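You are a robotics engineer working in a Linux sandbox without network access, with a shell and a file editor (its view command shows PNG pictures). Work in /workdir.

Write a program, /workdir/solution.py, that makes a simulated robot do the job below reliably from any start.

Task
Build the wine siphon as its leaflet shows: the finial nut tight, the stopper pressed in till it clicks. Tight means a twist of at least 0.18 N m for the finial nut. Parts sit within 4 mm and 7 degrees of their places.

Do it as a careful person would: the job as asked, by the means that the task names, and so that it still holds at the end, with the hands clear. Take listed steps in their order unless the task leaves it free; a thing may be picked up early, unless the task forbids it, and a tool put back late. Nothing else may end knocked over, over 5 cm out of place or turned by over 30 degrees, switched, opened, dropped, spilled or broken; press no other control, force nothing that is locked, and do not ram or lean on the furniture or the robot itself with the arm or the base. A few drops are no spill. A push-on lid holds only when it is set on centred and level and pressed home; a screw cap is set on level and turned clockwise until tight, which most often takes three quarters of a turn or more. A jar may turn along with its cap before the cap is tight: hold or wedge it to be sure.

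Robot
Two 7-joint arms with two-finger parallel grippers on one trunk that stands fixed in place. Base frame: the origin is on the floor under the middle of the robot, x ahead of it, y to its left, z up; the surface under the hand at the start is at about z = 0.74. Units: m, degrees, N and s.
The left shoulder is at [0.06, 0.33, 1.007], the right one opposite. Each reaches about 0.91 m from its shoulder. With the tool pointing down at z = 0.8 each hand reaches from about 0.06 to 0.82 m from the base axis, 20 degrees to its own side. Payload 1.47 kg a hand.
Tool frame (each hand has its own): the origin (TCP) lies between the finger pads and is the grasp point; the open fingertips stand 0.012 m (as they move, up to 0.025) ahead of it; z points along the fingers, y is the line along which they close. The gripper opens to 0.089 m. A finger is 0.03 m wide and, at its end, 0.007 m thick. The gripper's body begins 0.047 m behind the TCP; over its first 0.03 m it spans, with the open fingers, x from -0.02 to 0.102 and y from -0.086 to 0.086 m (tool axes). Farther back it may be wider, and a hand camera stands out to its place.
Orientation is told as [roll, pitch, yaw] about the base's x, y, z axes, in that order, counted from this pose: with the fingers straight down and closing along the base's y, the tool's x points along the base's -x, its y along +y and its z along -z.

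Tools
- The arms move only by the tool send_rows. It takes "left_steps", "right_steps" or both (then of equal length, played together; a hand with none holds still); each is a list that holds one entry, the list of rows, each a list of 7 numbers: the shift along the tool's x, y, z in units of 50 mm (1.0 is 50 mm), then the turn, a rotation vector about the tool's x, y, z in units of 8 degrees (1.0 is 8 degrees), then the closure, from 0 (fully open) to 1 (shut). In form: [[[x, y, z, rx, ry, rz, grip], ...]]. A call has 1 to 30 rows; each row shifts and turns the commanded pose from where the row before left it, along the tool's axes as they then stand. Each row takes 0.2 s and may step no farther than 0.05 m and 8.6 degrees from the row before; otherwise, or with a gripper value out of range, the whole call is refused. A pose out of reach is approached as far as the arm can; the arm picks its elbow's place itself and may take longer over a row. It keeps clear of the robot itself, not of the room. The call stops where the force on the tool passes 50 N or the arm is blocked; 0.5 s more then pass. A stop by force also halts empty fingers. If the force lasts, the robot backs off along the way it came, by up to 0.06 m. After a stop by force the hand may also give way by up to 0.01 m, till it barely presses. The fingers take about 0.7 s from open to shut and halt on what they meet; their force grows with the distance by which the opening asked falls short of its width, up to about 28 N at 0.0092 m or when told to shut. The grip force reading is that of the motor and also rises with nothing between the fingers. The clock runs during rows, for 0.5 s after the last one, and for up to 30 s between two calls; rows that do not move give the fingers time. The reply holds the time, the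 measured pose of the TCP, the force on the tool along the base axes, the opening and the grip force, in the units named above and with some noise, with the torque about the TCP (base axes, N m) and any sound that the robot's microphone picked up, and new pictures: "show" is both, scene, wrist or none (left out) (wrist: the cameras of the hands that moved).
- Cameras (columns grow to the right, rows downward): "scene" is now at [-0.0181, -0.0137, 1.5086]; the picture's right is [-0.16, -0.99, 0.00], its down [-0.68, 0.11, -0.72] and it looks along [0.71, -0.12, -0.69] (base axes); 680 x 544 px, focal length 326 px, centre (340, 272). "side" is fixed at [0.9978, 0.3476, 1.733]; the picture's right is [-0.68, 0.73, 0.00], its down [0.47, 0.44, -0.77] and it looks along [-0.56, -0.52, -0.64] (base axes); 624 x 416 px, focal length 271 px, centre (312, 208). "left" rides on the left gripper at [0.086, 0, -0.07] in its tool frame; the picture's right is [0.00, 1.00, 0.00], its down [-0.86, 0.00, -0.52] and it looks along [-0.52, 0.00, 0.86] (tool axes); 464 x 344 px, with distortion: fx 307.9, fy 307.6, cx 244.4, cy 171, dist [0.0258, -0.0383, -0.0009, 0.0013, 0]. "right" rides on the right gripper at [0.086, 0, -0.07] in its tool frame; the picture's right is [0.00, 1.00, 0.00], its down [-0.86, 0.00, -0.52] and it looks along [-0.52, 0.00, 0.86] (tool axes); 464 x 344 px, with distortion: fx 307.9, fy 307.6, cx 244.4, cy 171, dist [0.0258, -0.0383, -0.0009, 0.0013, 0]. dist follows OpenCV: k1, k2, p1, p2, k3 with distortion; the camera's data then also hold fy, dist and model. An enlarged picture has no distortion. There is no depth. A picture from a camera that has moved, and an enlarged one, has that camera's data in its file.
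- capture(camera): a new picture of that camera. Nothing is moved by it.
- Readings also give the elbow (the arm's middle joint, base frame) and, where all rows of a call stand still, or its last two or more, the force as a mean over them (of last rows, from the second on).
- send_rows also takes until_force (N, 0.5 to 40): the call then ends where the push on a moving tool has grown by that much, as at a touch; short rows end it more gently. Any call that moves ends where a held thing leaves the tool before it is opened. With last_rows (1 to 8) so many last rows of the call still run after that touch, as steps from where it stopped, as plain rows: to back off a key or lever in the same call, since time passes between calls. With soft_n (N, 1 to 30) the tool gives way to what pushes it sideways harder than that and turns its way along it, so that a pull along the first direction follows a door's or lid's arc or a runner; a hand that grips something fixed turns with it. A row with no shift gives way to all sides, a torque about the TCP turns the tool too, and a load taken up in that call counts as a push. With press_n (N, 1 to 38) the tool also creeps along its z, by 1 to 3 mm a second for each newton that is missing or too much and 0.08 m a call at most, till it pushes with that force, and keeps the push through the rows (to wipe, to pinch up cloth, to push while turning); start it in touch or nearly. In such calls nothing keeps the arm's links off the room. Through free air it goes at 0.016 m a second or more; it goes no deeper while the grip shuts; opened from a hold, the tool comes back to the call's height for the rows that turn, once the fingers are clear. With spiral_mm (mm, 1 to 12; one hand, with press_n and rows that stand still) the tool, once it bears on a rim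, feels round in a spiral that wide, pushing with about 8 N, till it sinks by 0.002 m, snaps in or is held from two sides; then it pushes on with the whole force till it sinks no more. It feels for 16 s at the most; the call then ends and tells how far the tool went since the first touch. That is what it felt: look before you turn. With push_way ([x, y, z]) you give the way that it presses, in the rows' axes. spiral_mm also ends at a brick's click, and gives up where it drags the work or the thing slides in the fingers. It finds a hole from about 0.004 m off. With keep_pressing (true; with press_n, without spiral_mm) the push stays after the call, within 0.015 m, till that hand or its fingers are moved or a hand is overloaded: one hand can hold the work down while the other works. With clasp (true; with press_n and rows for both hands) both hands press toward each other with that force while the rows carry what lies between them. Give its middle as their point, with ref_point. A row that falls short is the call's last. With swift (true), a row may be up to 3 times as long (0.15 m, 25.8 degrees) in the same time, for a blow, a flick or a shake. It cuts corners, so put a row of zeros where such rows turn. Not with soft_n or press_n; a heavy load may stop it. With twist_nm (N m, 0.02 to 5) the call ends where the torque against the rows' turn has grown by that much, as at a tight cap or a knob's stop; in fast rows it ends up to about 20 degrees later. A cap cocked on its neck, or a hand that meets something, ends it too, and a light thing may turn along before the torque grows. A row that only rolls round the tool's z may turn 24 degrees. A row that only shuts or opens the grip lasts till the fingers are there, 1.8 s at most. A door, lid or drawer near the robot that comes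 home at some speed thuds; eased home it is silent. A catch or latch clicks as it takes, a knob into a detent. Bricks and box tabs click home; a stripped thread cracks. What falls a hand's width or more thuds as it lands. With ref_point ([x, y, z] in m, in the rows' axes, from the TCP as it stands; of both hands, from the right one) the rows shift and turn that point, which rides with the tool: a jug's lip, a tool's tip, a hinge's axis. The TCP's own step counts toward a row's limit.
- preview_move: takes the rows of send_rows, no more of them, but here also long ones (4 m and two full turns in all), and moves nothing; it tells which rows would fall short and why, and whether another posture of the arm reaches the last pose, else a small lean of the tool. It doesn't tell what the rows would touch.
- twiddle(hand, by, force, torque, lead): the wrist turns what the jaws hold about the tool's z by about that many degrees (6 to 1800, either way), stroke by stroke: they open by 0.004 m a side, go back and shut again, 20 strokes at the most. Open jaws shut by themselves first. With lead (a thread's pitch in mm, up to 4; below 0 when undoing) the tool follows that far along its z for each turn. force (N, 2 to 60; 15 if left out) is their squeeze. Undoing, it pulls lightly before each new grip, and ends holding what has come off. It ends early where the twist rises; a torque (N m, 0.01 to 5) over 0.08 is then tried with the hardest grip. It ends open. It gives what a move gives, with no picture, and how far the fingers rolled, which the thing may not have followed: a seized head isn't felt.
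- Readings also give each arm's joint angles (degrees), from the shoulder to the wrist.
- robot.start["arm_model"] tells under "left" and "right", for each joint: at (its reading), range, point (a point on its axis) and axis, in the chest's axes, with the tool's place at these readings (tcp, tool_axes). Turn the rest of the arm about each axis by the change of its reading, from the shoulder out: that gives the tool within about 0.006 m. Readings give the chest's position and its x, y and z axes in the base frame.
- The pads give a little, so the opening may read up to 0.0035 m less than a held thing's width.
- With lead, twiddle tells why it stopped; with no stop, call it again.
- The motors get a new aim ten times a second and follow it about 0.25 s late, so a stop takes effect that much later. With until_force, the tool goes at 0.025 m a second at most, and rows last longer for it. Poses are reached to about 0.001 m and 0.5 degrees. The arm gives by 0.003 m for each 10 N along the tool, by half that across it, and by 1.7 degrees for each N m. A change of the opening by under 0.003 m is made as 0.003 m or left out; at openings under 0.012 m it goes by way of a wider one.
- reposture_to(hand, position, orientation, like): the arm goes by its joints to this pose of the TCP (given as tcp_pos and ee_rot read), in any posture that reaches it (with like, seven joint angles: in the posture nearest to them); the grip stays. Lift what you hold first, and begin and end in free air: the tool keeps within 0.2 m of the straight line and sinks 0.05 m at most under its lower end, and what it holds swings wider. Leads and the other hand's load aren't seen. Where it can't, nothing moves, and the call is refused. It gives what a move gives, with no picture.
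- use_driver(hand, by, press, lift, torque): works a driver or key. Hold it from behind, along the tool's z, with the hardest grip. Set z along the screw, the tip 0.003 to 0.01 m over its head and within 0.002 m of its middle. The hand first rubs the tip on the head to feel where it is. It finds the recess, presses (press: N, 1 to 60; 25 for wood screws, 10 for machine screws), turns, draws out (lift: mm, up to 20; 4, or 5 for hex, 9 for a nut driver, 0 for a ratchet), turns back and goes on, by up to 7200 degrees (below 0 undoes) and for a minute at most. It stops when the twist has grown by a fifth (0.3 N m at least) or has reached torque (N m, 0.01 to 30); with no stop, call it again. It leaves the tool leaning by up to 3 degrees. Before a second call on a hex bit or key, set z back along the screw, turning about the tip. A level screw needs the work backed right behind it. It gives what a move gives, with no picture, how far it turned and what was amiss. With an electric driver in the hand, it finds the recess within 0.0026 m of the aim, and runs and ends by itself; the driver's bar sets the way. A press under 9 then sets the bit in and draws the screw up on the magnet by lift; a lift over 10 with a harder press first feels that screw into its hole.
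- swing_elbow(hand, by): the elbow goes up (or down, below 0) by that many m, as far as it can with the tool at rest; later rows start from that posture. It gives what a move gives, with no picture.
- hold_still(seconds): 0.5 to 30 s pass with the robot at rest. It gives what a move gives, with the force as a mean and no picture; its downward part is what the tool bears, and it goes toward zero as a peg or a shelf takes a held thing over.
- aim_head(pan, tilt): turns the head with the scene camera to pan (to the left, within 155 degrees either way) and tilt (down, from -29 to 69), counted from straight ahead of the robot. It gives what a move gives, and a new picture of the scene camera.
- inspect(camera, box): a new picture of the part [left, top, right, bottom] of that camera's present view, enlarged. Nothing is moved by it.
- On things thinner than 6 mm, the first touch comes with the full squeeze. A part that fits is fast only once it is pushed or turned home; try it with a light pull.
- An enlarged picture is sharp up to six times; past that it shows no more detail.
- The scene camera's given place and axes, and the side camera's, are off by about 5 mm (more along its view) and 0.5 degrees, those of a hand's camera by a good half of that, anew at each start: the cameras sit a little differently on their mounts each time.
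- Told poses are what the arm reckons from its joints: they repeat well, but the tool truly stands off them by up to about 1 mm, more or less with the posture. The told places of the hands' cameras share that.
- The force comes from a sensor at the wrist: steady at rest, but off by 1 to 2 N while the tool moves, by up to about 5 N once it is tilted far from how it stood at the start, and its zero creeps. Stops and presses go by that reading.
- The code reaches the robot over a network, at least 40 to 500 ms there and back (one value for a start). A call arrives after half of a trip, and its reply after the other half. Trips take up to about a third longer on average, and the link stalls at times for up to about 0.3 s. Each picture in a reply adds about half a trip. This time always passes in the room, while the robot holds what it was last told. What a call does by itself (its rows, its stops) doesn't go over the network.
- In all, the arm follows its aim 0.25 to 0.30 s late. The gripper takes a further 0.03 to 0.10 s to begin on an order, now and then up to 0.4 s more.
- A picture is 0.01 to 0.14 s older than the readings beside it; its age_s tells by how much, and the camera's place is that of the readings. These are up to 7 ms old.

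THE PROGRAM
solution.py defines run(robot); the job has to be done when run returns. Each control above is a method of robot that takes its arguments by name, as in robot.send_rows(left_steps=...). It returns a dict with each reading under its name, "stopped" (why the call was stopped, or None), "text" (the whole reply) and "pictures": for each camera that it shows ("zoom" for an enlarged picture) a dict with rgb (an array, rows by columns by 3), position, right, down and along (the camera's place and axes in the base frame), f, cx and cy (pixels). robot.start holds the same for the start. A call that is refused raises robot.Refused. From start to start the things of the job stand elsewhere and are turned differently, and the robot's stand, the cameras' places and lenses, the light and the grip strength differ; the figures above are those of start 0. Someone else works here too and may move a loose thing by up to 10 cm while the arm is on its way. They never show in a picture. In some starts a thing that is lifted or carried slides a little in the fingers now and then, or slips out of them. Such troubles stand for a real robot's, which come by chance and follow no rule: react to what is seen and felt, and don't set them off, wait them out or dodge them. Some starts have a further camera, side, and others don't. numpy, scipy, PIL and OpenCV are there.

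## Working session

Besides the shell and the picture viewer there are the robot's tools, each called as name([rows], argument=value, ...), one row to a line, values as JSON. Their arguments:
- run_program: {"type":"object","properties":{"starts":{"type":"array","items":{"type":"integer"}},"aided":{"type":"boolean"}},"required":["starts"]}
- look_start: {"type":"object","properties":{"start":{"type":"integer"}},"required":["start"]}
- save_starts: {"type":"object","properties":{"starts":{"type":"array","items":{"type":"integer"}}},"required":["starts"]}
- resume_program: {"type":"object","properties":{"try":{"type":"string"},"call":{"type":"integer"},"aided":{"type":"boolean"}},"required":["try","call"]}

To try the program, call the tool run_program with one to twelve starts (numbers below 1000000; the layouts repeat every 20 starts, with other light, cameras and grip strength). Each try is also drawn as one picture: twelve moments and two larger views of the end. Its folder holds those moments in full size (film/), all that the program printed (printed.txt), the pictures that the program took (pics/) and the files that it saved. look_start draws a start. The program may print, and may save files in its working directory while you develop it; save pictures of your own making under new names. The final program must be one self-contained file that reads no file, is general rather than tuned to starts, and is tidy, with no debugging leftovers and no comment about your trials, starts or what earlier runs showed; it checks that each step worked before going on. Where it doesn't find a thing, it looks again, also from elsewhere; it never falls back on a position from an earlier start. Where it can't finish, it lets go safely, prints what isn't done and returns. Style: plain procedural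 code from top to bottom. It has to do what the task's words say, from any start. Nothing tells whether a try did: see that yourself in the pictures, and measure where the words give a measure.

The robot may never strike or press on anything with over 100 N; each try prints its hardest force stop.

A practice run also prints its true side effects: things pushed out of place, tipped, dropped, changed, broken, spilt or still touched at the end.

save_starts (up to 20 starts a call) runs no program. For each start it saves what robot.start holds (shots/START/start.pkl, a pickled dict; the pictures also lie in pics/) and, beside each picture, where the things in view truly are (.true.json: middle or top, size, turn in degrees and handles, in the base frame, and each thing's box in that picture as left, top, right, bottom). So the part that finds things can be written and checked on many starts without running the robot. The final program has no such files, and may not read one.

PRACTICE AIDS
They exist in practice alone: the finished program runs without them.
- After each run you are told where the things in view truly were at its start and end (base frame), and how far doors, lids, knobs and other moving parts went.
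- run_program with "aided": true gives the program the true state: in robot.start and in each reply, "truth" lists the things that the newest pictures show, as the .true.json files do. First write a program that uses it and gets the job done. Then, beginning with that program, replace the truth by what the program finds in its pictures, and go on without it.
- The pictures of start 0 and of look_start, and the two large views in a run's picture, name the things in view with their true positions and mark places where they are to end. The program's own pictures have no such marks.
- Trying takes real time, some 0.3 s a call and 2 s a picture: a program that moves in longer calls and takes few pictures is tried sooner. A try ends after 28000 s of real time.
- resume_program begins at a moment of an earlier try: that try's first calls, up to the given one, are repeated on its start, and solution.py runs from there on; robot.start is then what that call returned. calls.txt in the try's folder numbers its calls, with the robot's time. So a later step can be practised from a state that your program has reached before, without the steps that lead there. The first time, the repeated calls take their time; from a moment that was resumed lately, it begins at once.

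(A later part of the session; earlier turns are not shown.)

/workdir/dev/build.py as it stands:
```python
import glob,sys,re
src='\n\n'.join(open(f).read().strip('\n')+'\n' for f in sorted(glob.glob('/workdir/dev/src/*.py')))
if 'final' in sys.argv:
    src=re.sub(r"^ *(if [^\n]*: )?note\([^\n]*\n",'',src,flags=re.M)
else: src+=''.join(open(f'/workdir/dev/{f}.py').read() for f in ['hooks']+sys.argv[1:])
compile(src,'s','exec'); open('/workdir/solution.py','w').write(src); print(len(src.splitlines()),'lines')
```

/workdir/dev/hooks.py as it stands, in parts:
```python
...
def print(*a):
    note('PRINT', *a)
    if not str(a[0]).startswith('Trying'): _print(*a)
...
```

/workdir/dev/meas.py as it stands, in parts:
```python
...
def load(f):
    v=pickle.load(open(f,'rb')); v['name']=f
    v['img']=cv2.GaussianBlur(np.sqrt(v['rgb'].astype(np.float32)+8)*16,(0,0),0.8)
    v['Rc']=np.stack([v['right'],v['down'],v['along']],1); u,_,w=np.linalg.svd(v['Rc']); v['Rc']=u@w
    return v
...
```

run_program(starts=[312,313,314,315,316,317,318,319,320,325,329,340], aided=true)

```text
start 312: the program ran to its end; ended at 718 s after 290 calls; force stops 0; side effects: none; picture: runs/030_start312/film.png
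truly, at the start (base frame, m): copper drip dish middle [0.472, 0.171, 0.747], turned 105.0 degrees; stoneware tasting cup middle [0.438, 0.386, 0.764], turned 104.0 degrees; square iron post middle [0.612, 0.176, 0.813], turned -85.0 degrees; ring arm middle [0.536, -0.323, 0.746], turned 117.0 degrees; iron vine leaf middle [0.506, -0.155, 0.746], turned 126.0 degrees; cork ring middle [0.532, -0.457, 0.749], turned -159.0 degrees; siphon flask middle [0.598, 0.35, 0.823], turned 95.0 degrees; ice tube middle [0.604, 0.271, 0.786], turned 95.0 degrees; finial nut middle [0.426, -0.316, 0.753], turned -158.0 degrees; tube stopper middle [0.608, 0.224, 0.757], turned 95.0 degrees; parts holder middle [0.604, 0.268, 0.768], turned -85.0 degrees; siphon foot middle [0.58, 0.01, 0.768], turned -90.0 degrees; tap leaflet middle [0.761, 0.23, 0.873], turned 90.0 degrees
truly, at the end (base frame, m): copper drip dish middle [0.581, 0.051, 0.763], turned 105.0 degrees; stoneware tasting cup middle [0.58, 0.049, 0.784], turned 90.0 degrees; square iron post middle [0.58, -0.039, 0.824], turned -90.0 degrees; ring arm middle [0.582, 0.017, 0.863], turned -91.0 degrees; iron vine leaf middle [0.58, -0.064, 0.876], turned -91.0 degrees; cork ring middle [0.582, 0.05, 0.87], turned -129.0 degrees; siphon flask middle [0.583, 0.05, 0.906], turned 90.0 degrees; ice tube middle [0.582, 0.05, 0.954], turned 60.0 degrees; finial nut middle [0.581, -0.038, 0.899], turned -108.0 degrees; tube stopper middle [0.583, 0.051, 0.998], turned 89.0 degrees; basket pin middle [0.635, -0.52, 0.769], turned 90.0 degrees; parts holder middle [0.604, 0.268, 0.768], turned -85.0 degrees; basket pin middle [0.635, -0.57, 0.769], turned 90.0 degrees
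The siphon is built.

start 313: the program ran to its end; ended at 750 s after 303 calls; force stops 0; side effects: none; picture: runs/030_start313/film.png
truly, at the start (base frame, m): copper drip dish middle [0.517, -0.016, 0.747], turned -135.0 degrees; stoneware tasting cup middle [0.497, 0.148, 0.764], turned -34.0 degrees; square iron post middle [0.653, 0.145, 0.813], turned -92.0 degrees; ring arm middle [0.673, -0.293, 0.746], turned -61.0 degrees; iron vine leaf middle [0.514, -0.2, 0.746], turned 18.0 degrees; cork ring middle [0.497, -0.337, 0.749], turned 166.0 degrees; siphon flask middle [0.658, 0.32, 0.823], turned 88.0 degrees; ice tube middle [0.656, 0.24, 0.786], turned 88.0 degrees; finial nut middle [0.601, -0.182, 0.753], turned -174.0 degrees; tube stopper middle [0.654, 0.193, 0.757], turned 88.0 degrees; siphon foot middle [0.63, -0.04, 0.768], turned -90.0 degrees; parts holder middle [0.656, 0.238, 0.768], turned -92.0 degrees; siphon leaflet middle [0.869, -0.276, 0.873], turned -85.0 degrees; basket pin middle [0.685, -0.57, 0.769], turned 90.0 degrees
truly, at the end (base frame, m): copper drip dish middle [0.63, 0.0, 0.763], turned -136.0 degrees; stoneware tasting cup middle [0.629, 0.0, 0.784], turned -34.0 degrees; square iron post middle [0.63, -0.089, 0.824], turned -90.0 degrees; ring arm middle [0.63, -0.033, 0.863], turned -91.0 degrees; iron vine leaf middle [0.63, -0.114, 0.876], turned -91.0 degrees; cork ring middle [0.63, 0.0, 0.87], turned -164.0 degrees; siphon flask middle [0.631, 0.0, 0.906], turned 60.0 degrees; ice tube middle [0.631, 0.0, 0.954], turned 45.0 degrees; finial nut middle [0.63, -0.088, 0.899], turned -76.0 degrees; tube stopper middle [0.63, 0.0, 0.998], turned 120.0 degrees
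The siphon is built.

start 314: the program ran to its end; ended at 897 s after 344 calls; force stops 0; side effects: none; picture: runs/030_start314/film.png
truly, at the start (base frame, m): copper drip dish middle [0.461, 0.216, 0.747], turned 92.0 degrees; stoneware tasting cup middle [0.479, 0.339, 0.764], turned -66.0 degrees; square iron post middle [0.591, 0.2, 0.813], turned -92.0 degrees; ring arm middle [0.52, -0.224, 0.746], turned -19.0 degrees; iron vine leaf middle [0.466, 0.07, 0.746], turned 98.0 degrees; cork ring middle [0.632, -0.369, 0.749], turned -119.0 degrees; siphon flask middle [0.596, 0.375, 0.823], turned 88.0 degrees; ice tube middle [0.594, 0.295, 0.786], turned 88.0 degrees; finial nut middle [0.442, -0.363, 0.753], turned -45.0 degrees; tube stopper middle [0.592, 0.248, 0.757], turned 88.0 degrees; parts holder middle [0.594, 0.292, 0.768], turned -92.0 degrees; siphon foot middle [0.58, 0.06, 0.768], turned -90.0 degrees; tap leaflet middle [0.761, 0.28, 0.873], turned 90.0 degrees; siphon leaflet middle [0.811, -0.189, 0.873], turned -94.0 degrees
truly, at the end (base frame, m): copper drip dish middle [0.58, 0.1, 0.763], turned 92.0 degrees; stoneware tasting cup middle [0.58, 0.1, 0.784], turned -65.0 degrees; square iron post middle [0.58, 0.011, 0.824], turned -90.0 degrees; ring arm middle [0.581, 0.067, 0.863], turned -91.0 degrees; iron vine leaf middle [0.58, -0.014, 0.876], turned -91.0 degrees; cork ring middle [0.581, 0.1, 0.87], turned -115.0 degrees; siphon flask middle [0.58, 0.099, 0.906], turned 75.0 degrees; ice tube middle [0.58, 0.101, 0.954], turned 75.0 degrees; finial nut middle [0.58, 0.012, 0.899], turned 126.0 degrees; tube stopper middle [0.58, 0.102, 0.998], turned 90.0 degrees; parts holder middle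 [0.594, 0.292, 0.768], turned -92.0 degrees; basket pin middle [0.635, -0.47, 0.769], turned 90.0 degrees; basket pin middle [0.635, -0.52, 0.769], turned 90.0 degrees; pin block middle [0.635, -0.495, 0.751], turned 90.0 degrees
The siphon is built.

start 315: the program ran to its end; ended at 703 s after 284 calls; force stops 0; side effects: none; picture: runs/030_start315/film.png
truly, at the start (base frame, m): copper drip dish middle [0.405, 0.076, 0.747], turned -122.0 degrees; stoneware tasting cup middle [0.383, 0.193, 0.764], turned -143.0 degrees; square iron post middle [0.482, 0.25, 0.813], turned -104.0 degrees; ring arm middle [0.539, -0.19, 0.746], turned 83.0 degrees; iron vine leaf middle [0.384, -0.239, 0.746], turned 172.0 degrees; cork ring middle [0.434, -0.412, 0.749], turned -177.0 degrees; siphon flask middle [0.525, 0.42, 0.823], turned 76.0 degrees; ice tube middle [0.505, 0.342, 0.786], turned 76.0 degrees; finial nut middle [0.439, -0.103, 0.753], turned -84.0 degrees; tube stopper middle [0.494, 0.297, 0.757], turned 76.0 degrees; parts holder middle [0.505, 0.34, 0.768], turned -104.0 degrees; siphon foot middle [0.53, 0.06, 0.768], turned -90.0 degrees; siphon leaflet middle [0.748, -0.187, 0.873], turned -78.0 degrees; tap leaflet middle [0.711, 0.28, 0.873], turned 90.0 degrees
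truly, at the end (base frame, m): copper drip dish middle [0.53, 0.101, 0.763], turned -122.0 degrees; stoneware tasting cup middle [0.529, 0.099, 0.784], turned -142.0 degrees; square iron post middle [0.53, 0.011, 0.824], turned -90.0 degrees; ring arm middle [0.531, 0.067, 0.863], turned -91.0 degrees; iron vine leaf middle [0.529, -0.014, 0.876], turned -92.0 degrees; cork ring middle [0.53, 0.1, 0.87], turned -150.0 degrees; siphon flask middle [0.53, 0.099, 0.906], turned 60.0 degrees; ice tube middle [0.53, 0.099, 0.954], turned 60.0 degrees; finial nut middle [0.53, 0.012, 0.899], turned -91.0 degrees; tube stopper middle [0.53, 0.1, 0.998], turned 75.0 degrees; parts holder middle [0.505, 0.34, 0.768], turned -104.0 degrees; basket pin middle [0.585, -0.47, 0.769], turned 90.0 degrees; basket pin middle [0.585, -0.52, 0.769], turned 90.0 degrees; pin block middle [0.585, -0.495, 0.751], turned 90.0 degrees; spindle wing nut middle [0.585, -0.62, 0.752], turned 90.0 degrees
The siphon is built.

start 316: the program ran to its end; ended at 825 s after 328 calls; force stops 0; side effects: none; picture: runs/030_start316/film.png
truly, at the start (base frame, m): copper drip dish middle [0.365, 0.309, 0.747], turned -164.0 degrees; stoneware tasting cup middle [0.344, -0.078, 0.764], turned -164.0 degrees; square iron post middle [0.474, 0.148, 0.813], turned -95.0 degrees; ring arm middle [0.468, -0.331, 0.746], turned -158.0 degrees; iron vine leaf middle [0.352, 0.113, 0.746], turned -160.0 degrees; cork ring middle [0.405, -0.201, 0.749], turned -134.0 degrees; siphon flask middle [0.49, 0.322, 0.823], turned 85.0 degrees; ice tube middle [0.483, 0.242, 0.786], turned 85.0 degrees; finial nut middle [0.326, -0.248, 0.753], turned 46.0 degrees; tube stopper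 middle [0.479, 0.195, 0.757], turned 85.0 degrees; siphon foot middle [0.48, -0.04, 0.768], turned -90.0 degrees; parts holder middle [0.482, 0.24, 0.768], turned -95.0 degrees; siphon leaflet middle [0.695, -0.277, 0.873], turned -101.0 degrees; tap leaflet middle [0.661, 0.18, 0.873], turned 90.0 degrees
truly, at the end (base frame, m): copper drip dish middle [0.48, 0.0, 0.763], turned -164.0 degrees; stoneware tasting cup middle [0.48, 0.0, 0.784], turned -164.0 degrees; square iron post middle [0.48, -0.089, 0.824], turned -90.0 degrees; ring arm middle [0.481, -0.033, 0.863], turned -90.0 degrees; iron vine leaf middle [0.48, -0.114, 0.876], turned -91.0 degrees; cork ring middle [0.481, 0.0, 0.87], turned -119.0 degrees; siphon flask middle [0.481, -0.001, 0.906], turned 61.0 degrees; ice tube middle [0.48, -0.001, 0.954], turned 74.0 degrees; finial nut middle [0.48, -0.088, 0.899], turned -71.0 degrees; tube stopper middle [0.481, 0.0, 0.998], turned 60.0 degrees; parts holder middle [0.482, 0.24, 0.768], turned -95.0 degrees; basket pin middle [0.535, -0.57, 0.769], turned 90.0 degrees; basket pin middle [0.535, -0.62, 0.769], turned 90.0 degrees; pin block middle [0.535, -0.595, 0.751], turned 90.0 degrees
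The siphon is built.

start 317: the program ran to its end; ended at 802 s after 316 calls; force stops 0; side effects: none; picture: runs/030_start317/film.png
truly, at the start (base frame, m): copper drip dish middle [0.407, 0.07, 0.747], turned 99.0 degrees; stoneware tasting cup middle [0.436, 0.168, 0.764], turned -171.0 degrees; square iron post middle [0.53, 0.117, 0.813], turned -104.0 degrees; ring arm middle [0.561, -0.294, 0.746], turned 54.0 degrees; iron vine leaf middle [0.447, -0.047, 0.746], turned -161.0 degrees; cork ring middle [0.457, -0.52, 0.749], turned -35.0 degrees; siphon flask middle [0.572, 0.287, 0.823], turned 76.0 degrees; ice tube middle [0.553, 0.209, 0.786], turned 76.0 degrees; finial nut middle [0.484, -0.168, 0.753], turned 179.0 degrees; tube stopper middle [0.542, 0.164, 0.757], turned 76.0 degrees; siphon foot middle [0.58, -0.09, 0.768], turned -90.0 degrees; parts holder middle [0.552, 0.207, 0.768], turned -104.0 degrees; siphon leaflet middle [0.785, -0.332, 0.873], turned -92.0 degrees
truly, at the end (base frame, m): copper drip dish middle [0.581, -0.049, 0.763], turned 103.0 degrees; stoneware tasting cup middle [0.579, -0.051, 0.784], turned -170.0 degrees; square iron post middle [0.58, -0.139, 0.824], turned -90.0 degrees; ring arm middle [0.58, -0.083, 0.863], turned -90.0 degrees; iron vine leaf middle [0.58, -0.164, 0.876], turned -90.0 degrees; cork ring middle [0.58, -0.048, 0.87], turned -4.0 degrees; siphon flask middle [0.58, -0.049, 0.906], turned 29.0 degrees; ice tube middle [0.579, -0.048, 0.954], turned 29.0 degrees; finial nut middle [0.58, -0.138, 0.899], turned -70.0 degrees; tube stopper middle [0.579, -0.048, 0.998], turned 14.0 degrees; parts holder middle [0.552, 0.207, 0.768], turned -104.0 degrees
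The siphon is built.

start 318: the program ran to its end; ended at 804 s after 325 calls; force stops 0; side effects: none; picture: runs/030_start318/film.png
truly, at the start (base frame, m): copper drip dish middle [0.507, -0.02, 0.747], turned 36.0 degrees; stoneware tasting cup middle [0.512, 0.402, 0.764], turned -108.0 degrees; square iron post middle [0.615, 0.211, 0.813], turned -87.0 degrees; ring arm middle [0.605, -0.218, 0.746], turned -124.0 degrees; iron vine leaf middle [0.541, 0.097, 0.746], turned -98.0 degrees; cork ring middle [0.615, -0.357, 0.749], turned 39.0 degrees; siphon flask middle [0.607, 0.386, 0.823], turned 93.0 degrees; ice tube middle [0.61, 0.306, 0.786], turned 93.0 degrees; finial nut middle [0.495, -0.157, 0.753], turned -96.0 degrees; tube stopper middle [0.613, 0.259, 0.757], turned 93.0 degrees; parts holder middle [0.61, 0.303, 0.768], turned -87.0 degrees
truly, at the end (base frame, m): copper drip dish middle [0.681, 0.051, 0.763], turned 36.0 degrees; stoneware tasting cup middle [0.68, 0.05, 0.784], turned -138.0 degrees; square iron post middle [0.68, -0.039, 0.824], turned -90.0 degrees; ring arm middle [0.68, 0.017, 0.863], turned -90.0 degrees; iron vine leaf middle [0.68, -0.064, 0.876], turned -91.0 degrees; cork ring middle [0.68, 0.051, 0.87], turned -6.0 degrees; siphon flask middle [0.68, 0.05, 0.906], turned 135.0 degrees; ice tube middle [0.679, 0.051, 0.954], turned 60.0 degrees; finial nut middle [0.68, -0.038, 0.899], turned 137.0 degrees; tube stopper middle [0.679, 0.051, 0.998], turned 150.0 degrees; parts holder middle [0.61, 0.303, 0.768], turned -87.0 degrees
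The siphon is built.

start 319: the program ran to its end; ended at 832 s after 334 calls; force stops 0; side effects: none; picture: runs/030_start319/film.png
truly, at the start (base frame, m): copper drip dish middle [0.382, -0.051, 0.747], turned -32.0 degrees; stoneware tasting cup middle [0.405, 0.109, 0.764], turned 43.0 degrees; square iron post middle [0.505, 0.199, 0.813], turned -94.0 degrees; ring arm middle [0.47, -0.285, 0.746], turned 179.0 degrees; iron vine leaf middle [0.398, -0.165, 0.746], turned 106.0 degrees; cork ring middle [0.436, -0.456, 0.749], turned -21.0 degrees; siphon flask middle [0.518, 0.374, 0.823], turned 86.0 degrees; ice tube middle [0.512, 0.294, 0.786], turned 86.0 degrees; finial nut middle [0.587, -0.361, 0.753], turned 161.0 degrees; tube stopper middle [0.508, 0.247, 0.757], turned 86.0 degrees; siphon foot middle [0.53, 0.01, 0.768], turned -90.0 degrees; parts holder middle [0.512, 0.291, 0.768], turned -94.0 degrees; tap leaflet middle [0.711, 0.23, 0.873], turned 90.0 degrees; siphon leaflet middle [0.754, -0.229, 0.873], turned -97.0 degrees
truly, at the end (base frame, m): copper drip dish middle [0.53, 0.05, 0.763], turned -32.0 degrees; stoneware tasting cup middle [0.53, 0.049, 0.784], turned 43.0 degrees; square iron post middle [0.53, -0.039, 0.824], turned -90.0 degrees; ring arm middle [0.53, 0.017, 0.863], turned -90.0 degrees; iron vine leaf middle [0.529, -0.064, 0.876], turned -91.0 degrees; cork ring middle [0.529, 0.051, 0.87], turned 24.0 degrees; siphon flask middle [0.529, 0.051, 0.906], turned 60.0 degrees; ice tube middle [0.529, 0.051, 0.954], turned 74.0 degrees; finial nut middle [0.53, -0.038, 0.899], turned -83.0 degrees; tube stopper middle [0.529, 0.052, 0.998], turned 44.0 degrees; parts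 holder middle [0.512, 0.291, 0.768], turned -94.0 degrees; basket pin middle [0.585, -0.52, 0.769], turned 90.0 degrees; basket pin middle [0.585, -0.57, 0.769], turned 90.0 degrees; pin block middle [0.585, -0.545, 0.751], turned 90.0 degrees
The siphon is built.

start 320: the program ran to its end; ended at 1176 s after 436 calls; force stops 0; side effects: none; picture: runs/030_start320/film.png
truly, at the start (base frame, m): copper drip dish middle [0.495, -0.07, 0.747], turned -24.0 degrees; stoneware tasting cup middle [0.498, 0.073, 0.764], turned 38.0 degrees; square iron post middle [0.633, 0.108, 0.813], turned -96.0 degrees; ring arm middle [0.643, -0.285, 0.746], turned 11.0 degrees; iron vine leaf middle [0.508, -0.331, 0.746], turned 18.0 degrees; cork ring middle [0.671, -0.467, 0.749], turned -94.0 degrees; siphon flask middle [0.65, 0.282, 0.823], turned 84.0 degrees; ice tube middle [0.642, 0.202, 0.786], turned 84.0 degrees; finial nut middle [0.503, -0.183, 0.753], turned -90.0 degrees; tube stopper middle [0.637, 0.155, 0.757], turned 84.0 degrees; siphon leaflet middle [0.844, -0.341, 0.873], turned -86.0 degrees; siphon foot middle [0.63, -0.09, 0.768], turned -90.0 degrees; basket pin middle [0.685, -0.62, 0.769], turned 90.0 degrees; pin block middle [0.685, -0.645, 0.751], turned 90.0 degrees; parts holder middle [0.642, 0.2, 0.768], turned -96.0 degrees
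truly, at the end (base frame, m): copper drip dish middle [0.63, -0.049, 0.763], turned -24.0 degrees; stoneware tasting cup middle [0.629, -0.049, 0.784], turned 39.0 degrees; square iron post middle [0.63, -0.139, 0.824], turned -90.0 degrees; ring arm middle [0.63, -0.084, 0.863], turned -90.0 degrees; iron vine leaf middle [0.63, -0.164, 0.876], turned -90.0 degrees; cork ring middle [0.629, -0.05, 0.87], turned -91.0 degrees; siphon flask middle [0.628, -0.05, 0.906], turned 30.0 degrees; ice tube middle [0.628, -0.05, 0.954], turned 40.0 degrees; finial nut middle [0.63, -0.138, 0.899], turned 82.0 degrees; tube stopper middle [0.628, -0.049, 0.998], turned 150.0 degrees
The siphon is built.

start 325: the program ran to its end; ended at 806 s after 302 calls; force stops 0; side effects: none; picture: runs/030_start325/film.png
truly, at the start (base frame, m): copper drip dish middle [0.537, 0.154, 0.747], turned -25.0 degrees; stoneware tasting cup middle [0.534, 0.268, 0.764], turned 179.0 degrees; square iron post middle [0.698, 0.052, 0.813], turned -89.0 degrees; ring arm middle [0.615, -0.289, 0.746], turned -84.0 degrees; iron vine leaf middle [0.571, 0.061, 0.746], turned 166.0 degrees; cork ring middle [0.582, -0.523, 0.749], turned 50.0 degrees; siphon flask middle [0.695, 0.227, 0.823], turned 91.0 degrees; ice tube middle [0.696, 0.147, 0.786], turned 91.0 degrees; finial nut middle [0.548, -0.398, 0.753], turned -71.0 degrees; tube stopper middle [0.697, 0.1, 0.757], turned 91.0 degrees; parts holder middle [0.696, 0.144, 0.768], turned -89.0 degrees; siphon foot middle [0.68, -0.09, 0.768], turned -90.0 degrees
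truly, at the end (base frame, m): copper drip dish middle [0.681, -0.05, 0.763], turned -41.0 degrees; stoneware tasting cup middle [0.679, -0.05, 0.784], turned 150.0 degrees; square iron post middle [0.68, -0.139, 0.824], turned -90.0 degrees; ring arm middle [0.681, -0.083, 0.863], turned -91.0 degrees; iron vine leaf middle [0.68, -0.164, 0.876], turned -91.0 degrees; cork ring middle [0.682, -0.049, 0.87], turned 4.0 degrees; siphon flask middle [0.683, -0.05, 0.906], turned 45.0 degrees; ice tube middle [0.682, -0.051, 0.954], turned 120.0 degrees; finial nut middle [0.681, -0.138, 0.899], turned -105.0 degrees; tube stopper middle [0.682, -0.05, 0.998], turned 120.0 degrees
The siphon is built.

start 329: the program ran to its end; ended at 792 s after 303 calls; force stops 0; side effects: none; picture: runs/030_start329/film.png
truly, at the start (base frame, m): copper drip dish middle [0.521, 0.071, 0.747], turned 114.0 degrees; stoneware tasting cup middle [0.495, -0.028, 0.764], turned -160.0 degrees; square iron post middle [0.618, 0.18, 0.813], turned -68.0 degrees; ring arm middle [0.614, -0.316, 0.746], turned -82.0 degrees; iron vine leaf middle [0.493, -0.118, 0.746], turned 39.0 degrees; cork ring middle [0.496, -0.416, 0.749], turned -141.0 degrees; siphon flask middle [0.554, 0.343, 0.823], turned 112.0 degrees; ice tube middle [0.583, 0.269, 0.786], turned 112.0 degrees; finial nut middle [0.636, -0.196, 0.753], turned -15.0 degrees; tube stopper middle [0.6, 0.225, 0.757], turned 112.0 degrees; parts holder middle [0.584, 0.266, 0.768], turned -68.0 degrees; siphon foot middle [0.63, -0.04, 0.768], turned -90.0 degrees; siphon leaflet middle [0.82, -0.295, 0.873], turned -96.0 degrees; tap leaflet middle [0.811, 0.18, 0.873], turned 90.0 degrees
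truly, at the end (base frame, m): copper drip dish middle [0.63, 0.0, 0.763], turned 113.0 degrees; stoneware tasting cup middle [0.629, 0.0, 0.784], turned -160.0 degrees; square iron post middle [0.63, -0.089, 0.824], turned -90.0 degrees; ring arm middle [0.63, -0.033, 0.863], turned -90.0 degrees; iron vine leaf middle [0.629, -0.114, 0.876], turned -92.0 degrees; cork ring middle [0.63, 0.0, 0.87], turned -111.0 degrees; siphon flask middle [0.63, 0.0, 0.906], turned 75.0 degrees; ice tube middle [0.629, -0.001, 0.954], turned 60.0 degrees; finial nut middle [0.63, -0.088, 0.899], turned -76.0 degrees; tube stopper middle [0.629, 0.0, 0.998], turned 135.0 degrees; parts holder middle [0.584, 0.266, 0.768], turned -68.0 degrees
The siphon is built.

start 340: the program ran to its end; ended at 864 s after 332 calls; force stops 0; side effects: none; picture: runs/030_start340/film.png
truly, at the start (base frame, m): copper drip dish middle [0.495, -0.07, 0.747], turned -24.0 degrees; stoneware tasting cup middle [0.498, 0.073, 0.764], turned 38.0 degrees; square iron post middle [0.633, 0.108, 0.813], turned -96.0 degrees; ring arm middle [0.644, -0.285, 0.746], turned 11.0 degrees; iron vine leaf middle [0.508, -0.331, 0.746], turned 18.0 degrees; cork ring middle [0.671, -0.467, 0.749], turned -94.0 degrees; siphon flask middle [0.65, 0.282, 0.823], turned 84.0 degrees; ice tube middle [0.642, 0.202, 0.786], turned 84.0 degrees; finial nut middle [0.503, -0.183, 0.753], turned -90.0 degrees; tube stopper middle [0.637, 0.156, 0.757], turned 84.0 degrees; siphon foot middle [0.63, -0.09, 0.768], turned -90.0 degrees; siphon leaflet middle [0.844, -0.341, 0.873], turned -86.0 degrees
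truly, at the end (base frame, m): copper drip dish middle [0.63, -0.049, 0.763], turned -23.0 degrees; stoneware tasting cup middle [0.63, -0.049, 0.784], turned 39.0 degrees; square iron post middle [0.63, -0.139, 0.824], turned -90.0 degrees; ring arm middle [0.631, -0.083, 0.863], turned -91.0 degrees; iron vine leaf middle [0.631, -0.164, 0.876], turned -90.0 degrees; cork ring middle [0.631, -0.05, 0.87], turned -93.0 degrees; siphon flask middle [0.631, -0.051, 0.906], turned 30.0 degrees; ice tube middle [0.632, -0.05, 0.954], turned 44.0 degrees; finial nut middle [0.631, -0.138, 0.899], turned -107.0 degrees; tube stopper middle [0.633, -0.049, 0.998], turned 0.0 degrees
The siphon is built.
```

```bash
cd /workdir; grep -E "TROUBLE|SLID|STOP|fallen|rock|drag" runs/030*/log.txt | grep -v "torque asked" | cut -c6-230; cp -r dev/src dev/keep/src_030
```

```text
030_start312/log.txt:  85.0 L11 SLID nut
030_start314/log.txt:  89.2 L10 STOP send_rows stopped in row 15 (right hand): the held thing left the tool; the commanded pose is now the measured one
030_start314/log.txt:  92.7 L10 TROUBLE nut the right hand was stopped: stopped in row 15 (right hand): the held thing left the tool; the commanded pose is now the measured one
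030_start314/log.txt: 107.5 L13 fallen nut [(1.52, [0.412, -0.323, 0.754], 70), (1.52, [0.412, -0.323, 0.754], 70)] [0.25]
030_start314/log.txt: 294.1 L33 TROUBLE arm the arm is not where it should be
030_start314/log.txt: 308.8 L36 fallen arm [(1.58, [0.507, -0.156, 0.746], 0), (1.58, [0.507, -0.156, 0.746], 0)] [0.25]
030_start314/log.txt: 338.3 L39 fallen arm [(1.66, [0.507, -0.157, 0.746], 0), (1.66, [0.507, -0.157, 0.746], 0)] [0.25]
030_start315/log.txt:  85.5 L11 SLID nut
030_start316/log.txt: 150.5 L18 TROUBLE dish the dish is not where it should be
030_start316/log.txt: 165.2 L21 fallen dish [(1.15, [0.369, 0.221, 0.747], 0), (1.0, [0.37, 0.221, 0.748], 1)] [0.25]
030_start316/log.txt: 185.9 L24 fallen dish [(1.32, [0.369, 0.221, 0.747], 0), (1.18, [0.369, 0.221, 0.747], 0)] [0.34]
030_start317/log.txt: 129.9 L15 SLID nut
030_start318/log.txt: 536.0 L44 STOP send_rows stopped in row 5 (right hand): the held thing left the tool; the commanded pose is now the measured one
030_start318/log.txt: 537.7 L44 TROUBLE cork the right hand was stopped: stopped in row 5 (right hand): the held thing left the tool; the commanded pose is now the measured one
030_start318/log.txt: 552.6 L47 fallen cork [(1.67, [0.614, -0.355, 0.749], 0), (1.52, [0.614, -0.355, 0.749], 1)] [0.25]
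030_start318/log.txt: 569.4 L50 fallen cork [(1.67, [0.614, -0.355, 0.749], 0), (1.52, [0.614, -0.355, 0.749], 1)] [0.25]
030_start318/log.txt: 643.4 L58 SLID flask
030_start319/log.txt: 326.2 L38 STOP send_rows stopped in row 9 (right hand): the held thing left the tool; the commanded pose is now the measured one
030_start319/log.txt: 328.6 L38 TROUBLE leaf the right hand was stopped: stopped in row 9 (right hand): the held thing left the tool; the commanded pose is now the measured one
030_start319/log.txt: 343.8 L41 fallen leaf [(1.55, [0.406, -0.136, 0.746], 0), (1.55, [0.406, -0.136, 0.746], 0)] [0.37]
030_start320/log.txt: 110.8 L11 SLID nut
030_start320/log.txt: 223.3 L24 TROUBLE post the post has slipped
030_start320/log.txt: 323.5 L31 TROUBLE arm the arm is not where it should be
030_start320/log.txt: 342.2 L34 fallen arm [(1.31, [0.659, -0.384, 0.746], 0), (1.22, [0.659, -0.384, 0.746], 0)] [0.25]
030_start320/log.txt: 383.6 L37 fallen arm [(1.14, [0.659, -0.382, 0.746], 0), (1.14, [0.659, -0.382, 0.746], 0)] [0.25]
030_start320/log.txt: 504.0 L49 STOP send_rows stopped in row 6 (right hand): the held thing left the tool; the commanded pose is now the measured one
030_start320/log.txt: 505.8 L49 TROUBLE nut the right hand was stopped: stopped in row 6 (right hand): the held thing left the tool; the commanded pose is now the measured one
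030_start320/log.txt: 519.4 L52 fallen nut [(1.45, [0.54, -0.189, 0.755], 70), (1.44, [0.54, -0.189, 0.755], 70)] [0.4]
030_start320/log.txt: 590.2 L58 STOP send_rows stopped in row 17 (right hand): the held thing left the tool; the commanded pose is now the measured one
030_start320/log.txt: 593.9 L58 TROUBLE nut the right hand was stopped: stopped in row 17 (right hand): the held thing left the tool; the commanded pose is now the measured one
030_start320/log.txt: 608.6 L61 fallen nut [(1.51, [0.521, -0.324, 0.755], 70), (1.51, [0.521, -0.324, 0.755], 70)] [0.25]
030_start320/log.txt: 646.9 L63 STOP send_rows stopped in row 17 (right hand): the held thing left the tool; the commanded pose is now the measured one
030_start320/log.txt: 651.0 L63 TROUBLE nut the right hand was stopped: stopped in row 17 (right hand): the held thing left the tool; the commanded pose is now the measured one
030_start320/log.txt: 667.3 L66 fallen nut [(1.5, [0.526, -0.319, 0.755], 70), (1.5, [0.526, -0.319, 0.755], 70)] [0.25]
030_start320/log.txt: 727.9 L69 SLID nut
030_start325/log.txt:  95.9 L11 SLID nut
030_start340/log.txt: 264.8 L29 TROUBLE arm the arm is not where it should be
030_start340/log.txt: 282.9 L32 fallen arm [(1.71, [0.668, -0.374, 0.746], 0), (1.71, [0.668, -0.374, 0.746], 0)] [0.25]
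030_start340/log.txt: 323.9 L35 fallen arm [(1.74, [0.667, -0.374, 0.746], 0), (1.74, [0.667, -0.374, 0.746], 0)] [0.25]
```

```bash
cd /workdir; ls runs/030_start312 | grep -v '^v[0-9]'; grep -E "centre|sits|refit foot" runs/030_start312/log.txt | tail -40; cat dev/gather.py | head -30
```

```text
calls.txt
film
film.png
log.txt
pics
printed.txt
solution.py
world2.pkl
 162.6 L20 refit foot 0.79 [0.5 0.1 0. ] [ 0.   0.  -0.1]
 165.3 L21 refit foot 0.77 [-0.4 -0.1  0. ] [ 0.  0. -0.]
 165.3 L21 refit foot 0.77 [-0.2 -0.1  0. ] [ 0.  0. -0.]
 176.0 L22 sits cup 0.72 [ 0.1 -0.4 -0. ] 0.9 True
 200.0 L25 refit foot 0.77 [0.1 0.4 0. ] [0.  0.  0.2]
 202.8 L26 refit foot 0.79 [-0.2  0.2  0. ] [ 0.  0. -0.]
 202.8 L26 refit foot 0.76 [-0.1  0.2  0. ] [ 0.  0. -0.]
 217.1 L27 sits post 0.68 [ 0.2  0.  -0. ] 0.1 True
 252.1 L30 refit foot 0.73 [ 0.4 -0.8  0. ] [0.  0.  0.2]
 254.5 L31 refit foot 0.69 [-0.1 -0.1  0. ] [0. 0. 0.]
 254.5 L31 refit foot 0.63 [-0.1 -0.1  0. ] [0. 0. 0.]
 265.5 L32 sits arm 0.79 [ 0.3  0.1 -0. ] 3.9 True
 289.9 L35 refit foot 0.7 [-0.1 -0.2  0. ] [0.  0.  0.1]
 292.6 L36 refit foot 0.68 [-0.   0.2  0. ] [0. 0. 0.]
 292.6 L36 refit foot 0.69 [-0.   0.1  0. ] [0. 0. 0.]
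 307.2 L37 sits leaf 0.74 [ 0.  -0.4  0.2] 12.3 True
 326.7 L40 refit foot 0.75 [-0.1  0.3  0. ] [ 0.   0.  -0.1]
 329.2 L41 refit foot 0.75 [0.3 0.  0. ] [0. 0. 0.]
 329.2 L41 refit foot 0.74 [ 0.2 -0.   0. ] [0. 0. 0.]
 502.1 L42 sits nut 0.77 [-0.3 -1.2 -0. ] 0.1 True
 527.1 L45 refit foot 0.7 [-0.  -0.5  0. ] [0.  0.  0.1]
 529.5 L46 refit foot 0.72 [0. 0. 0.] [ 0.   0.  -0.1]
 529.5 L46 refit foot 0.71 [0.  0.1 0. ] [ 0.   0.  -0.1]
 536.2 L46 centre cork [-0.3 -0.3]
 540.0 L47 sits cork 0.9 [0.5 0.6 0. ] 0.7 True
 570.1 L50 refit foot 0.62 [0.9 1.2 0. ] [ 0.   0.  -0.1]
 572.9 L51 refit foot 0.65 [-0.1  0.1  0. ] [ 0.   0.  -0.3]
 572.9 L51 refit foot 0.65 [-0.1  0.2  0. ] [ 0.   0.  -0.2]
 585.4 L51 centre flask [-0.1 -0. ]
 589.3 L52 sits flask 0.68 [ 0.5  0.  -0. ] 0.3 True
 616.6 L55 refit foot 0.65 [1.4 0.1 0. ] [0.  0.  0.1]
 619.1 L56 refit foot 0.6 [-0.2 -0.2  0. ] [ 0.   0.  -0.9]
 619.1 L56 refit foot 0.63 [-0.1  0.1  0. ] [ 0.   0.  -0.8]
 636.7 L56 centre tube [-2.6 -0.6]
 646.7 L57 sits tube 0.88 [ 0.5 -0.7  0. ] 0.1 True
 670.1 L60 refit foot 0.57 [-0.3  1.8  0. ] [ 0.   0.  -0.3]
 672.6 L61 refit foot 0.54 [-1.3 -0.3  0. ] [ 0.   0.  -1.3]
 672.6 L61 refit foot 0.52 [-0.2  0.6  0. ] [ 0.   0.  -0.2]
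 706.3 L61 centre stopper [-2.9 -0.3]
 713.1 L62 sits stopper 0.85 [ 1.   1.2 -2.4] 1.5 True
WIDEST=0.0888
import pickle
def bearing(hand,p): return heading(np.array(p[:2])-[0.06,0.33*SIDE[hand]])
def snap(hand,name,box=[0,0,464,344]):
    r=STATE['robot'].inspect(camera=hand,box=box); pic=dict(r['pictures']['zoom']); pic.update(hand=hand,tool=measured_pose(hand),gap=float(reading(hand,'finger_gap')),joints=reading(hand,'joint angles'))
    pickle.dump(pic,open(name+'.pkl','wb'))
def run(robot):
    STATE.update(robot=robot,reply=robot.start)
    pickle.dump(robot.start.get('truth'),open('truth.pkl','wb'))
    for h in SIDE:
        ARMS[h]=dict(grip=0.0); adopt_measured(h,0)
    for h in SIDE:
        s=ARMS[h]['stance']; move(h,[[*s[:2],max(s[2],1.06),s[3],0],[0.33,SIDE[h]*0.42,1.06,bearing(h,[0.33,SIDE[h]*0.42])+SIDE[h]*30,0]])
        print(h,reading(h,'joint angles'),stance_error(h,ARMS[h]['stance']).round(4))
    for h in SIDE:
        for k,(x,y,z) in enumerate([(0.33,0.33,1.02),(0.33,0.1,1.02),(0.50,0.1,1.06),(0.50,0.33,1.06)]):
            p=[x,SIDE[h]*y,z]; yaw=SIDE[h]*max(0,SIDE[h]*bearing(h,p)+20)
            try: move(h,[[*ARMS[h]['stance'][:2],max(z,ARMS[h]['stance'][2]),*ARMS[h]['stance'][3:]],[*p,yaw,0]])
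            except Trouble as e: print(e)
            print(h,p,round(yaw),reading(h,'joint angles'),stance_error(h,ARMS[h]['stance']).round(4)); snap(h,f'{h}{k}')
        move(h,[0.33,SIDE[h]*0.42,1.06,bearing(h,[0.33,SIDE[h]*0.42])+SIDE[h]*30,0])
    if TEST:
        h='right'; s=np.array([0.5,-0.2,1.0,-40,0.]); move(h,s)
        for d in ([0,0,0],[0,0,0],[0.001,0,0],[0.0005,0,0],[-0.0005,0,0],[0,0.0003,0],[0,0,-0.01],[0,0,-0.01],[0,0,0.02],[0.02,0,0],[0,0,0]):
            s=s+[*d,0,0]; follow(h,s,pace=0.004); print(d,(stance_error(h,s)*[1000,1000,1000,1,1]).round(2)); call('hold_still',seconds=0.5); print('    ',(stance_error(h,s)*[1000,1000,1000,1,1]).round(2))
        for goal in ([0.6,-0.1,0.9,-40,0],[0.8,0.1,1.0,-40,0],[0.5,-0.2,1.0,60,0]):
            st=along_way(np.array([s,goal]),[0,1],np.linspace(0.1,1,10))
            r=robot.preview_move(right_steps=[rows_through(ARMS[h]['aim'],st,0.)]); print({k:v for k,v in r.items() if k!='truth'})
        print(follow(h,[0.5,0.25,1.2,-40,0])); print(STATE['reply']['text'][-900:]); print(stance_error(h,ARMS[h]['stance']))
        call('hold_still',seconds=0.5); adopt_measured(h,-40)
```

```bash
cd /workdir/dev; cat > t_end.py <<'E'
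import glob,pickle,numpy as np,sys
rows=[]
for d in sorted(glob.glob('/workdir/runs/0[1-9]*_start*')):
    fs=sorted(glob.glob(d+'/v*.pkl'))
    if not fs or d.split('/')[-1][:3]<sys.argv[1]: continue
    try: p=pickle.load(open(fs[-1],'rb'))
    except Exception: continue
    t=p['truth']
    if 'stopper' not in t or 'foot' not in t or abs(t['stopper']['centre'][2]-0.998)>0.003: continue
    ax=np.array(t['foot']['centre'][:2])+[0,0.04]
    o={n:(np.array(t[n]['centre'][:2])-ax)*1000 for n in ('dish','cup','cork','flask','tube','stopper')}
    o['ring']=(np.array(t['arm']['centre'][:2])-ax+[0,0.034])*1000
    rows.append((d.split('/')[-1],o,t['foot']['centre'],t['arm'].get('turn'),t['tube']['tilt'],t['flask']['tilt']))
print(len(rows))
for n in rows[0][1]:
    A=np.array([r[1][n] for r in rows]); print(n,A.mean(0).round(2),A.std(0).round(2),np.sort(np.hypot(*A.T))[-6:].round(1))
for r in rows:
    if max(np.hypot(*v) for v in r[1].values())>2.5: print(r[0],r[2],r[3:],{k:v.round().tolist() for k,v in r[1].items()})
print(p['truth']['arm'])
E
python3 t_end.py 018
```

```text
61
dish [0.26 0.13] [0.6  0.61] [1.4 1.4 1.4 1.4 1.4 2.2]
cup [-0.56 -0.05] [0.71 0.93] [2.2 2.2 2.2 2.2 2.2 2.8]
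cork [0.67 0.33] [0.82 0.53] [2.2 2.2 2.2 2.2 2.2 3.2]
flask [ 0.8  -0.25] [1.08 0.72] [3.  3.  3.  3.2 3.2 4. ]
tube [0.79 0.13] [1.56 0.97] [3.  3.2 3.2 4.5 5.4 6.3]
stopper [0.85 0.79] [1.7  1.01] [3.2 3.2 3.6 5.  5.4 7.6]
ring [0.62 0.82] [0.55 0.38] [1.4 1.4 1.4 1.4 2.2 2.2]
018_start53 [0.63, -0.04, 0.768] (None, 1, 1) {'dish': [1.0, 0.0], 'cup': [0.0, 0.0], 'cork': [3.0, 1.0], 'flask': [4.0, 0.0], 'tube': [6.0, 2.0], 'stopper': [7.0, 3.0], 'ring': [2.0, 1.0]}
018_start54 [0.58, 0.06, 0.768] (None, 1, 1) {'dish': [0.0, 0.0], 'cup': [-1.0, -1.0], 'cork': [2.0, 1.0], 'flask': [3.0, 0.0], 'tube': [5.0, 2.0], 'stopper': [5.0, 2.0], 'ring': [1.0, 1.0]}
018_start59 [0.53, 0.01, 0.768] (None, 1, 1) {'dish': [1.0, 1.0], 'cup': [0.0, 1.0], 'cork': [1.0, 0.0], 'flask': [2.0, -1.0], 'tube': [3.0, 1.0], 'stopper': [3.0, 2.0], 'ring': [1.0, 1.0]}
018_start60 [0.63, -0.09, 0.768] (None, 1, 1) {'dish': [1.0, -0.0], 'cup': [0.0, -0.0], 'cork': [1.0, -0.0], 'flask': [1.0, -0.0], 'tube': [2.0, 1.0], 'stopper': [2.0, 2.0], 'ring': [1.0, 1.0]}
018_start66 [0.68, -0.09, 0.768] (None, 1, 1) {'dish': [0.0, 1.0], 'cup': [-2.0, 2.0], 'cork': [2.0, -0.0], 'flask': [3.0, -1.0], 'tube': [3.0, -1.0], 'stopper': [3.0, -1.0], 'ring': [1.0, -0.0]}
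018_start69 [0.63, -0.04, 0.768] (None, 1, 1) {'dish': [0.0, 0.0], 'cup': [0.0, 1.0], 'cork': [2.0, 1.0], 'flask': [3.0, 1.0], 'tube': [4.0, 2.0], 'stopper': [4.0, 3.0], 'ring': [1.0, 1.0]}
021_start126 [0.68, -0.09, 0.768] (None, 1, 1) {'dish': [0.0, -0.0], 'cup': [-1.0, 2.0], 'cork': [1.0, -0.0], 'flask': [1.0, -1.0], 'tube': [2.0, -1.0], 'stopper': [3.0, -1.0], 'ring': [0.0, 1.0]}
023_start206 [0.68, -0.09, 0.768] (None, 1, 1) {'dish': [-1.0, 1.0], 'cup': [-2.0, 1.0], 'cork': [1.0, -0.0], 'flask': [2.0, -0.0], 'tube': [3.0, -0.0], 'stopper': [3.0, -0.0], 'ring': [1.0, 1.0]}
023_start213 [0.63, -0.04, 0.768] (None, 1, 1) {'dish': [0.0, 0.0], 'cup': [-1.0, -1.0], 'cork': [1.0, 0.0], 'flask': [0.0, 0.0], 'tube': [2.0, 2.0], 'stopper': [2.0, 2.0], 'ring': [1.0, 1.0]}
024_start216 [0.48, -0.04, 0.768] (None, 1, 1) {'dish': [1.0, -1.0], 'cup': [0.0, 0.0], 'cork': [1.0, 0.0], 'flask': [1.0, -1.0], 'tube': [2.0, 0.0], 'stopper': [3.0, 1.0], 'ring': [1.0, 1.0]}
024_start220 [0.63, -0.09, 0.768] (None, 1, 1) {'dish': [1.0, -0.0], 'cup': [-1.0, 1.0], 'cork': [1.0, -0.0], 'flask': [2.0, -0.0], 'tube': [2.0, 1.0], 'stopper': [2.0, 2.0], 'ring': [1.0, 1.0]}
026_start306 [0.68, -0.09, 0.768] (None, 1, 1) {'dish': [0.0, -0.0], 'cup': [-2.0, -0.0], 'cork': [1.0, -0.0], 'flask': [1.0, -1.0], 'tube': [3.0, -0.0], 'stopper': [3.0, 1.0], 'ring': [0.0, 1.0]}
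030_start312 [0.58, 0.01, 0.768] (None, 1, 1) {'dish': [1.0, 1.0], 'cup': [0.0, -1.0], 'cork': [2.0, 0.0], 'flask': [3.0, 0.0], 'tube': [2.0, 0.0], 'stopper': [3.0, 1.0], 'ring': [2.0, 1.0]}
030_start325 [0.68, -0.09, 0.768] (None, 1, 1) {'dish': [1.0, -0.0], 'cup': [-1.0, -0.0], 'cork': [2.0, 1.0], 'flask': [3.0, -0.0], 'tube': [2.0, -1.0], 'stopper': [2.0, -0.0], 'ring': [1.0, 1.0]}
030_start340 [0.63, -0.09, 0.768] (None, 1, 1) {'dish': [0.0, 1.0], 'cup': [0.0, 1.0], 'cork': [1.0, -0.0], 'flask': [1.0, -1.0], 'tube': [2.0, -0.0], 'stopper': [3.0, 1.0], 'ring': [1.0, 1.0]}
{'name': 'ring arm', 'centre': [0.631, -0.083, 0.863], 'size': [0.135, 0.066, 0.012], 'yaw': -91.0, 'tilt': 1, 'foot_top_z': [0.856, 0.87]}
```

```bash
cd /workdir/dev; python3 build.py final; cp ../solution.py keep/final_031.py
```

```text
1813 lines
```

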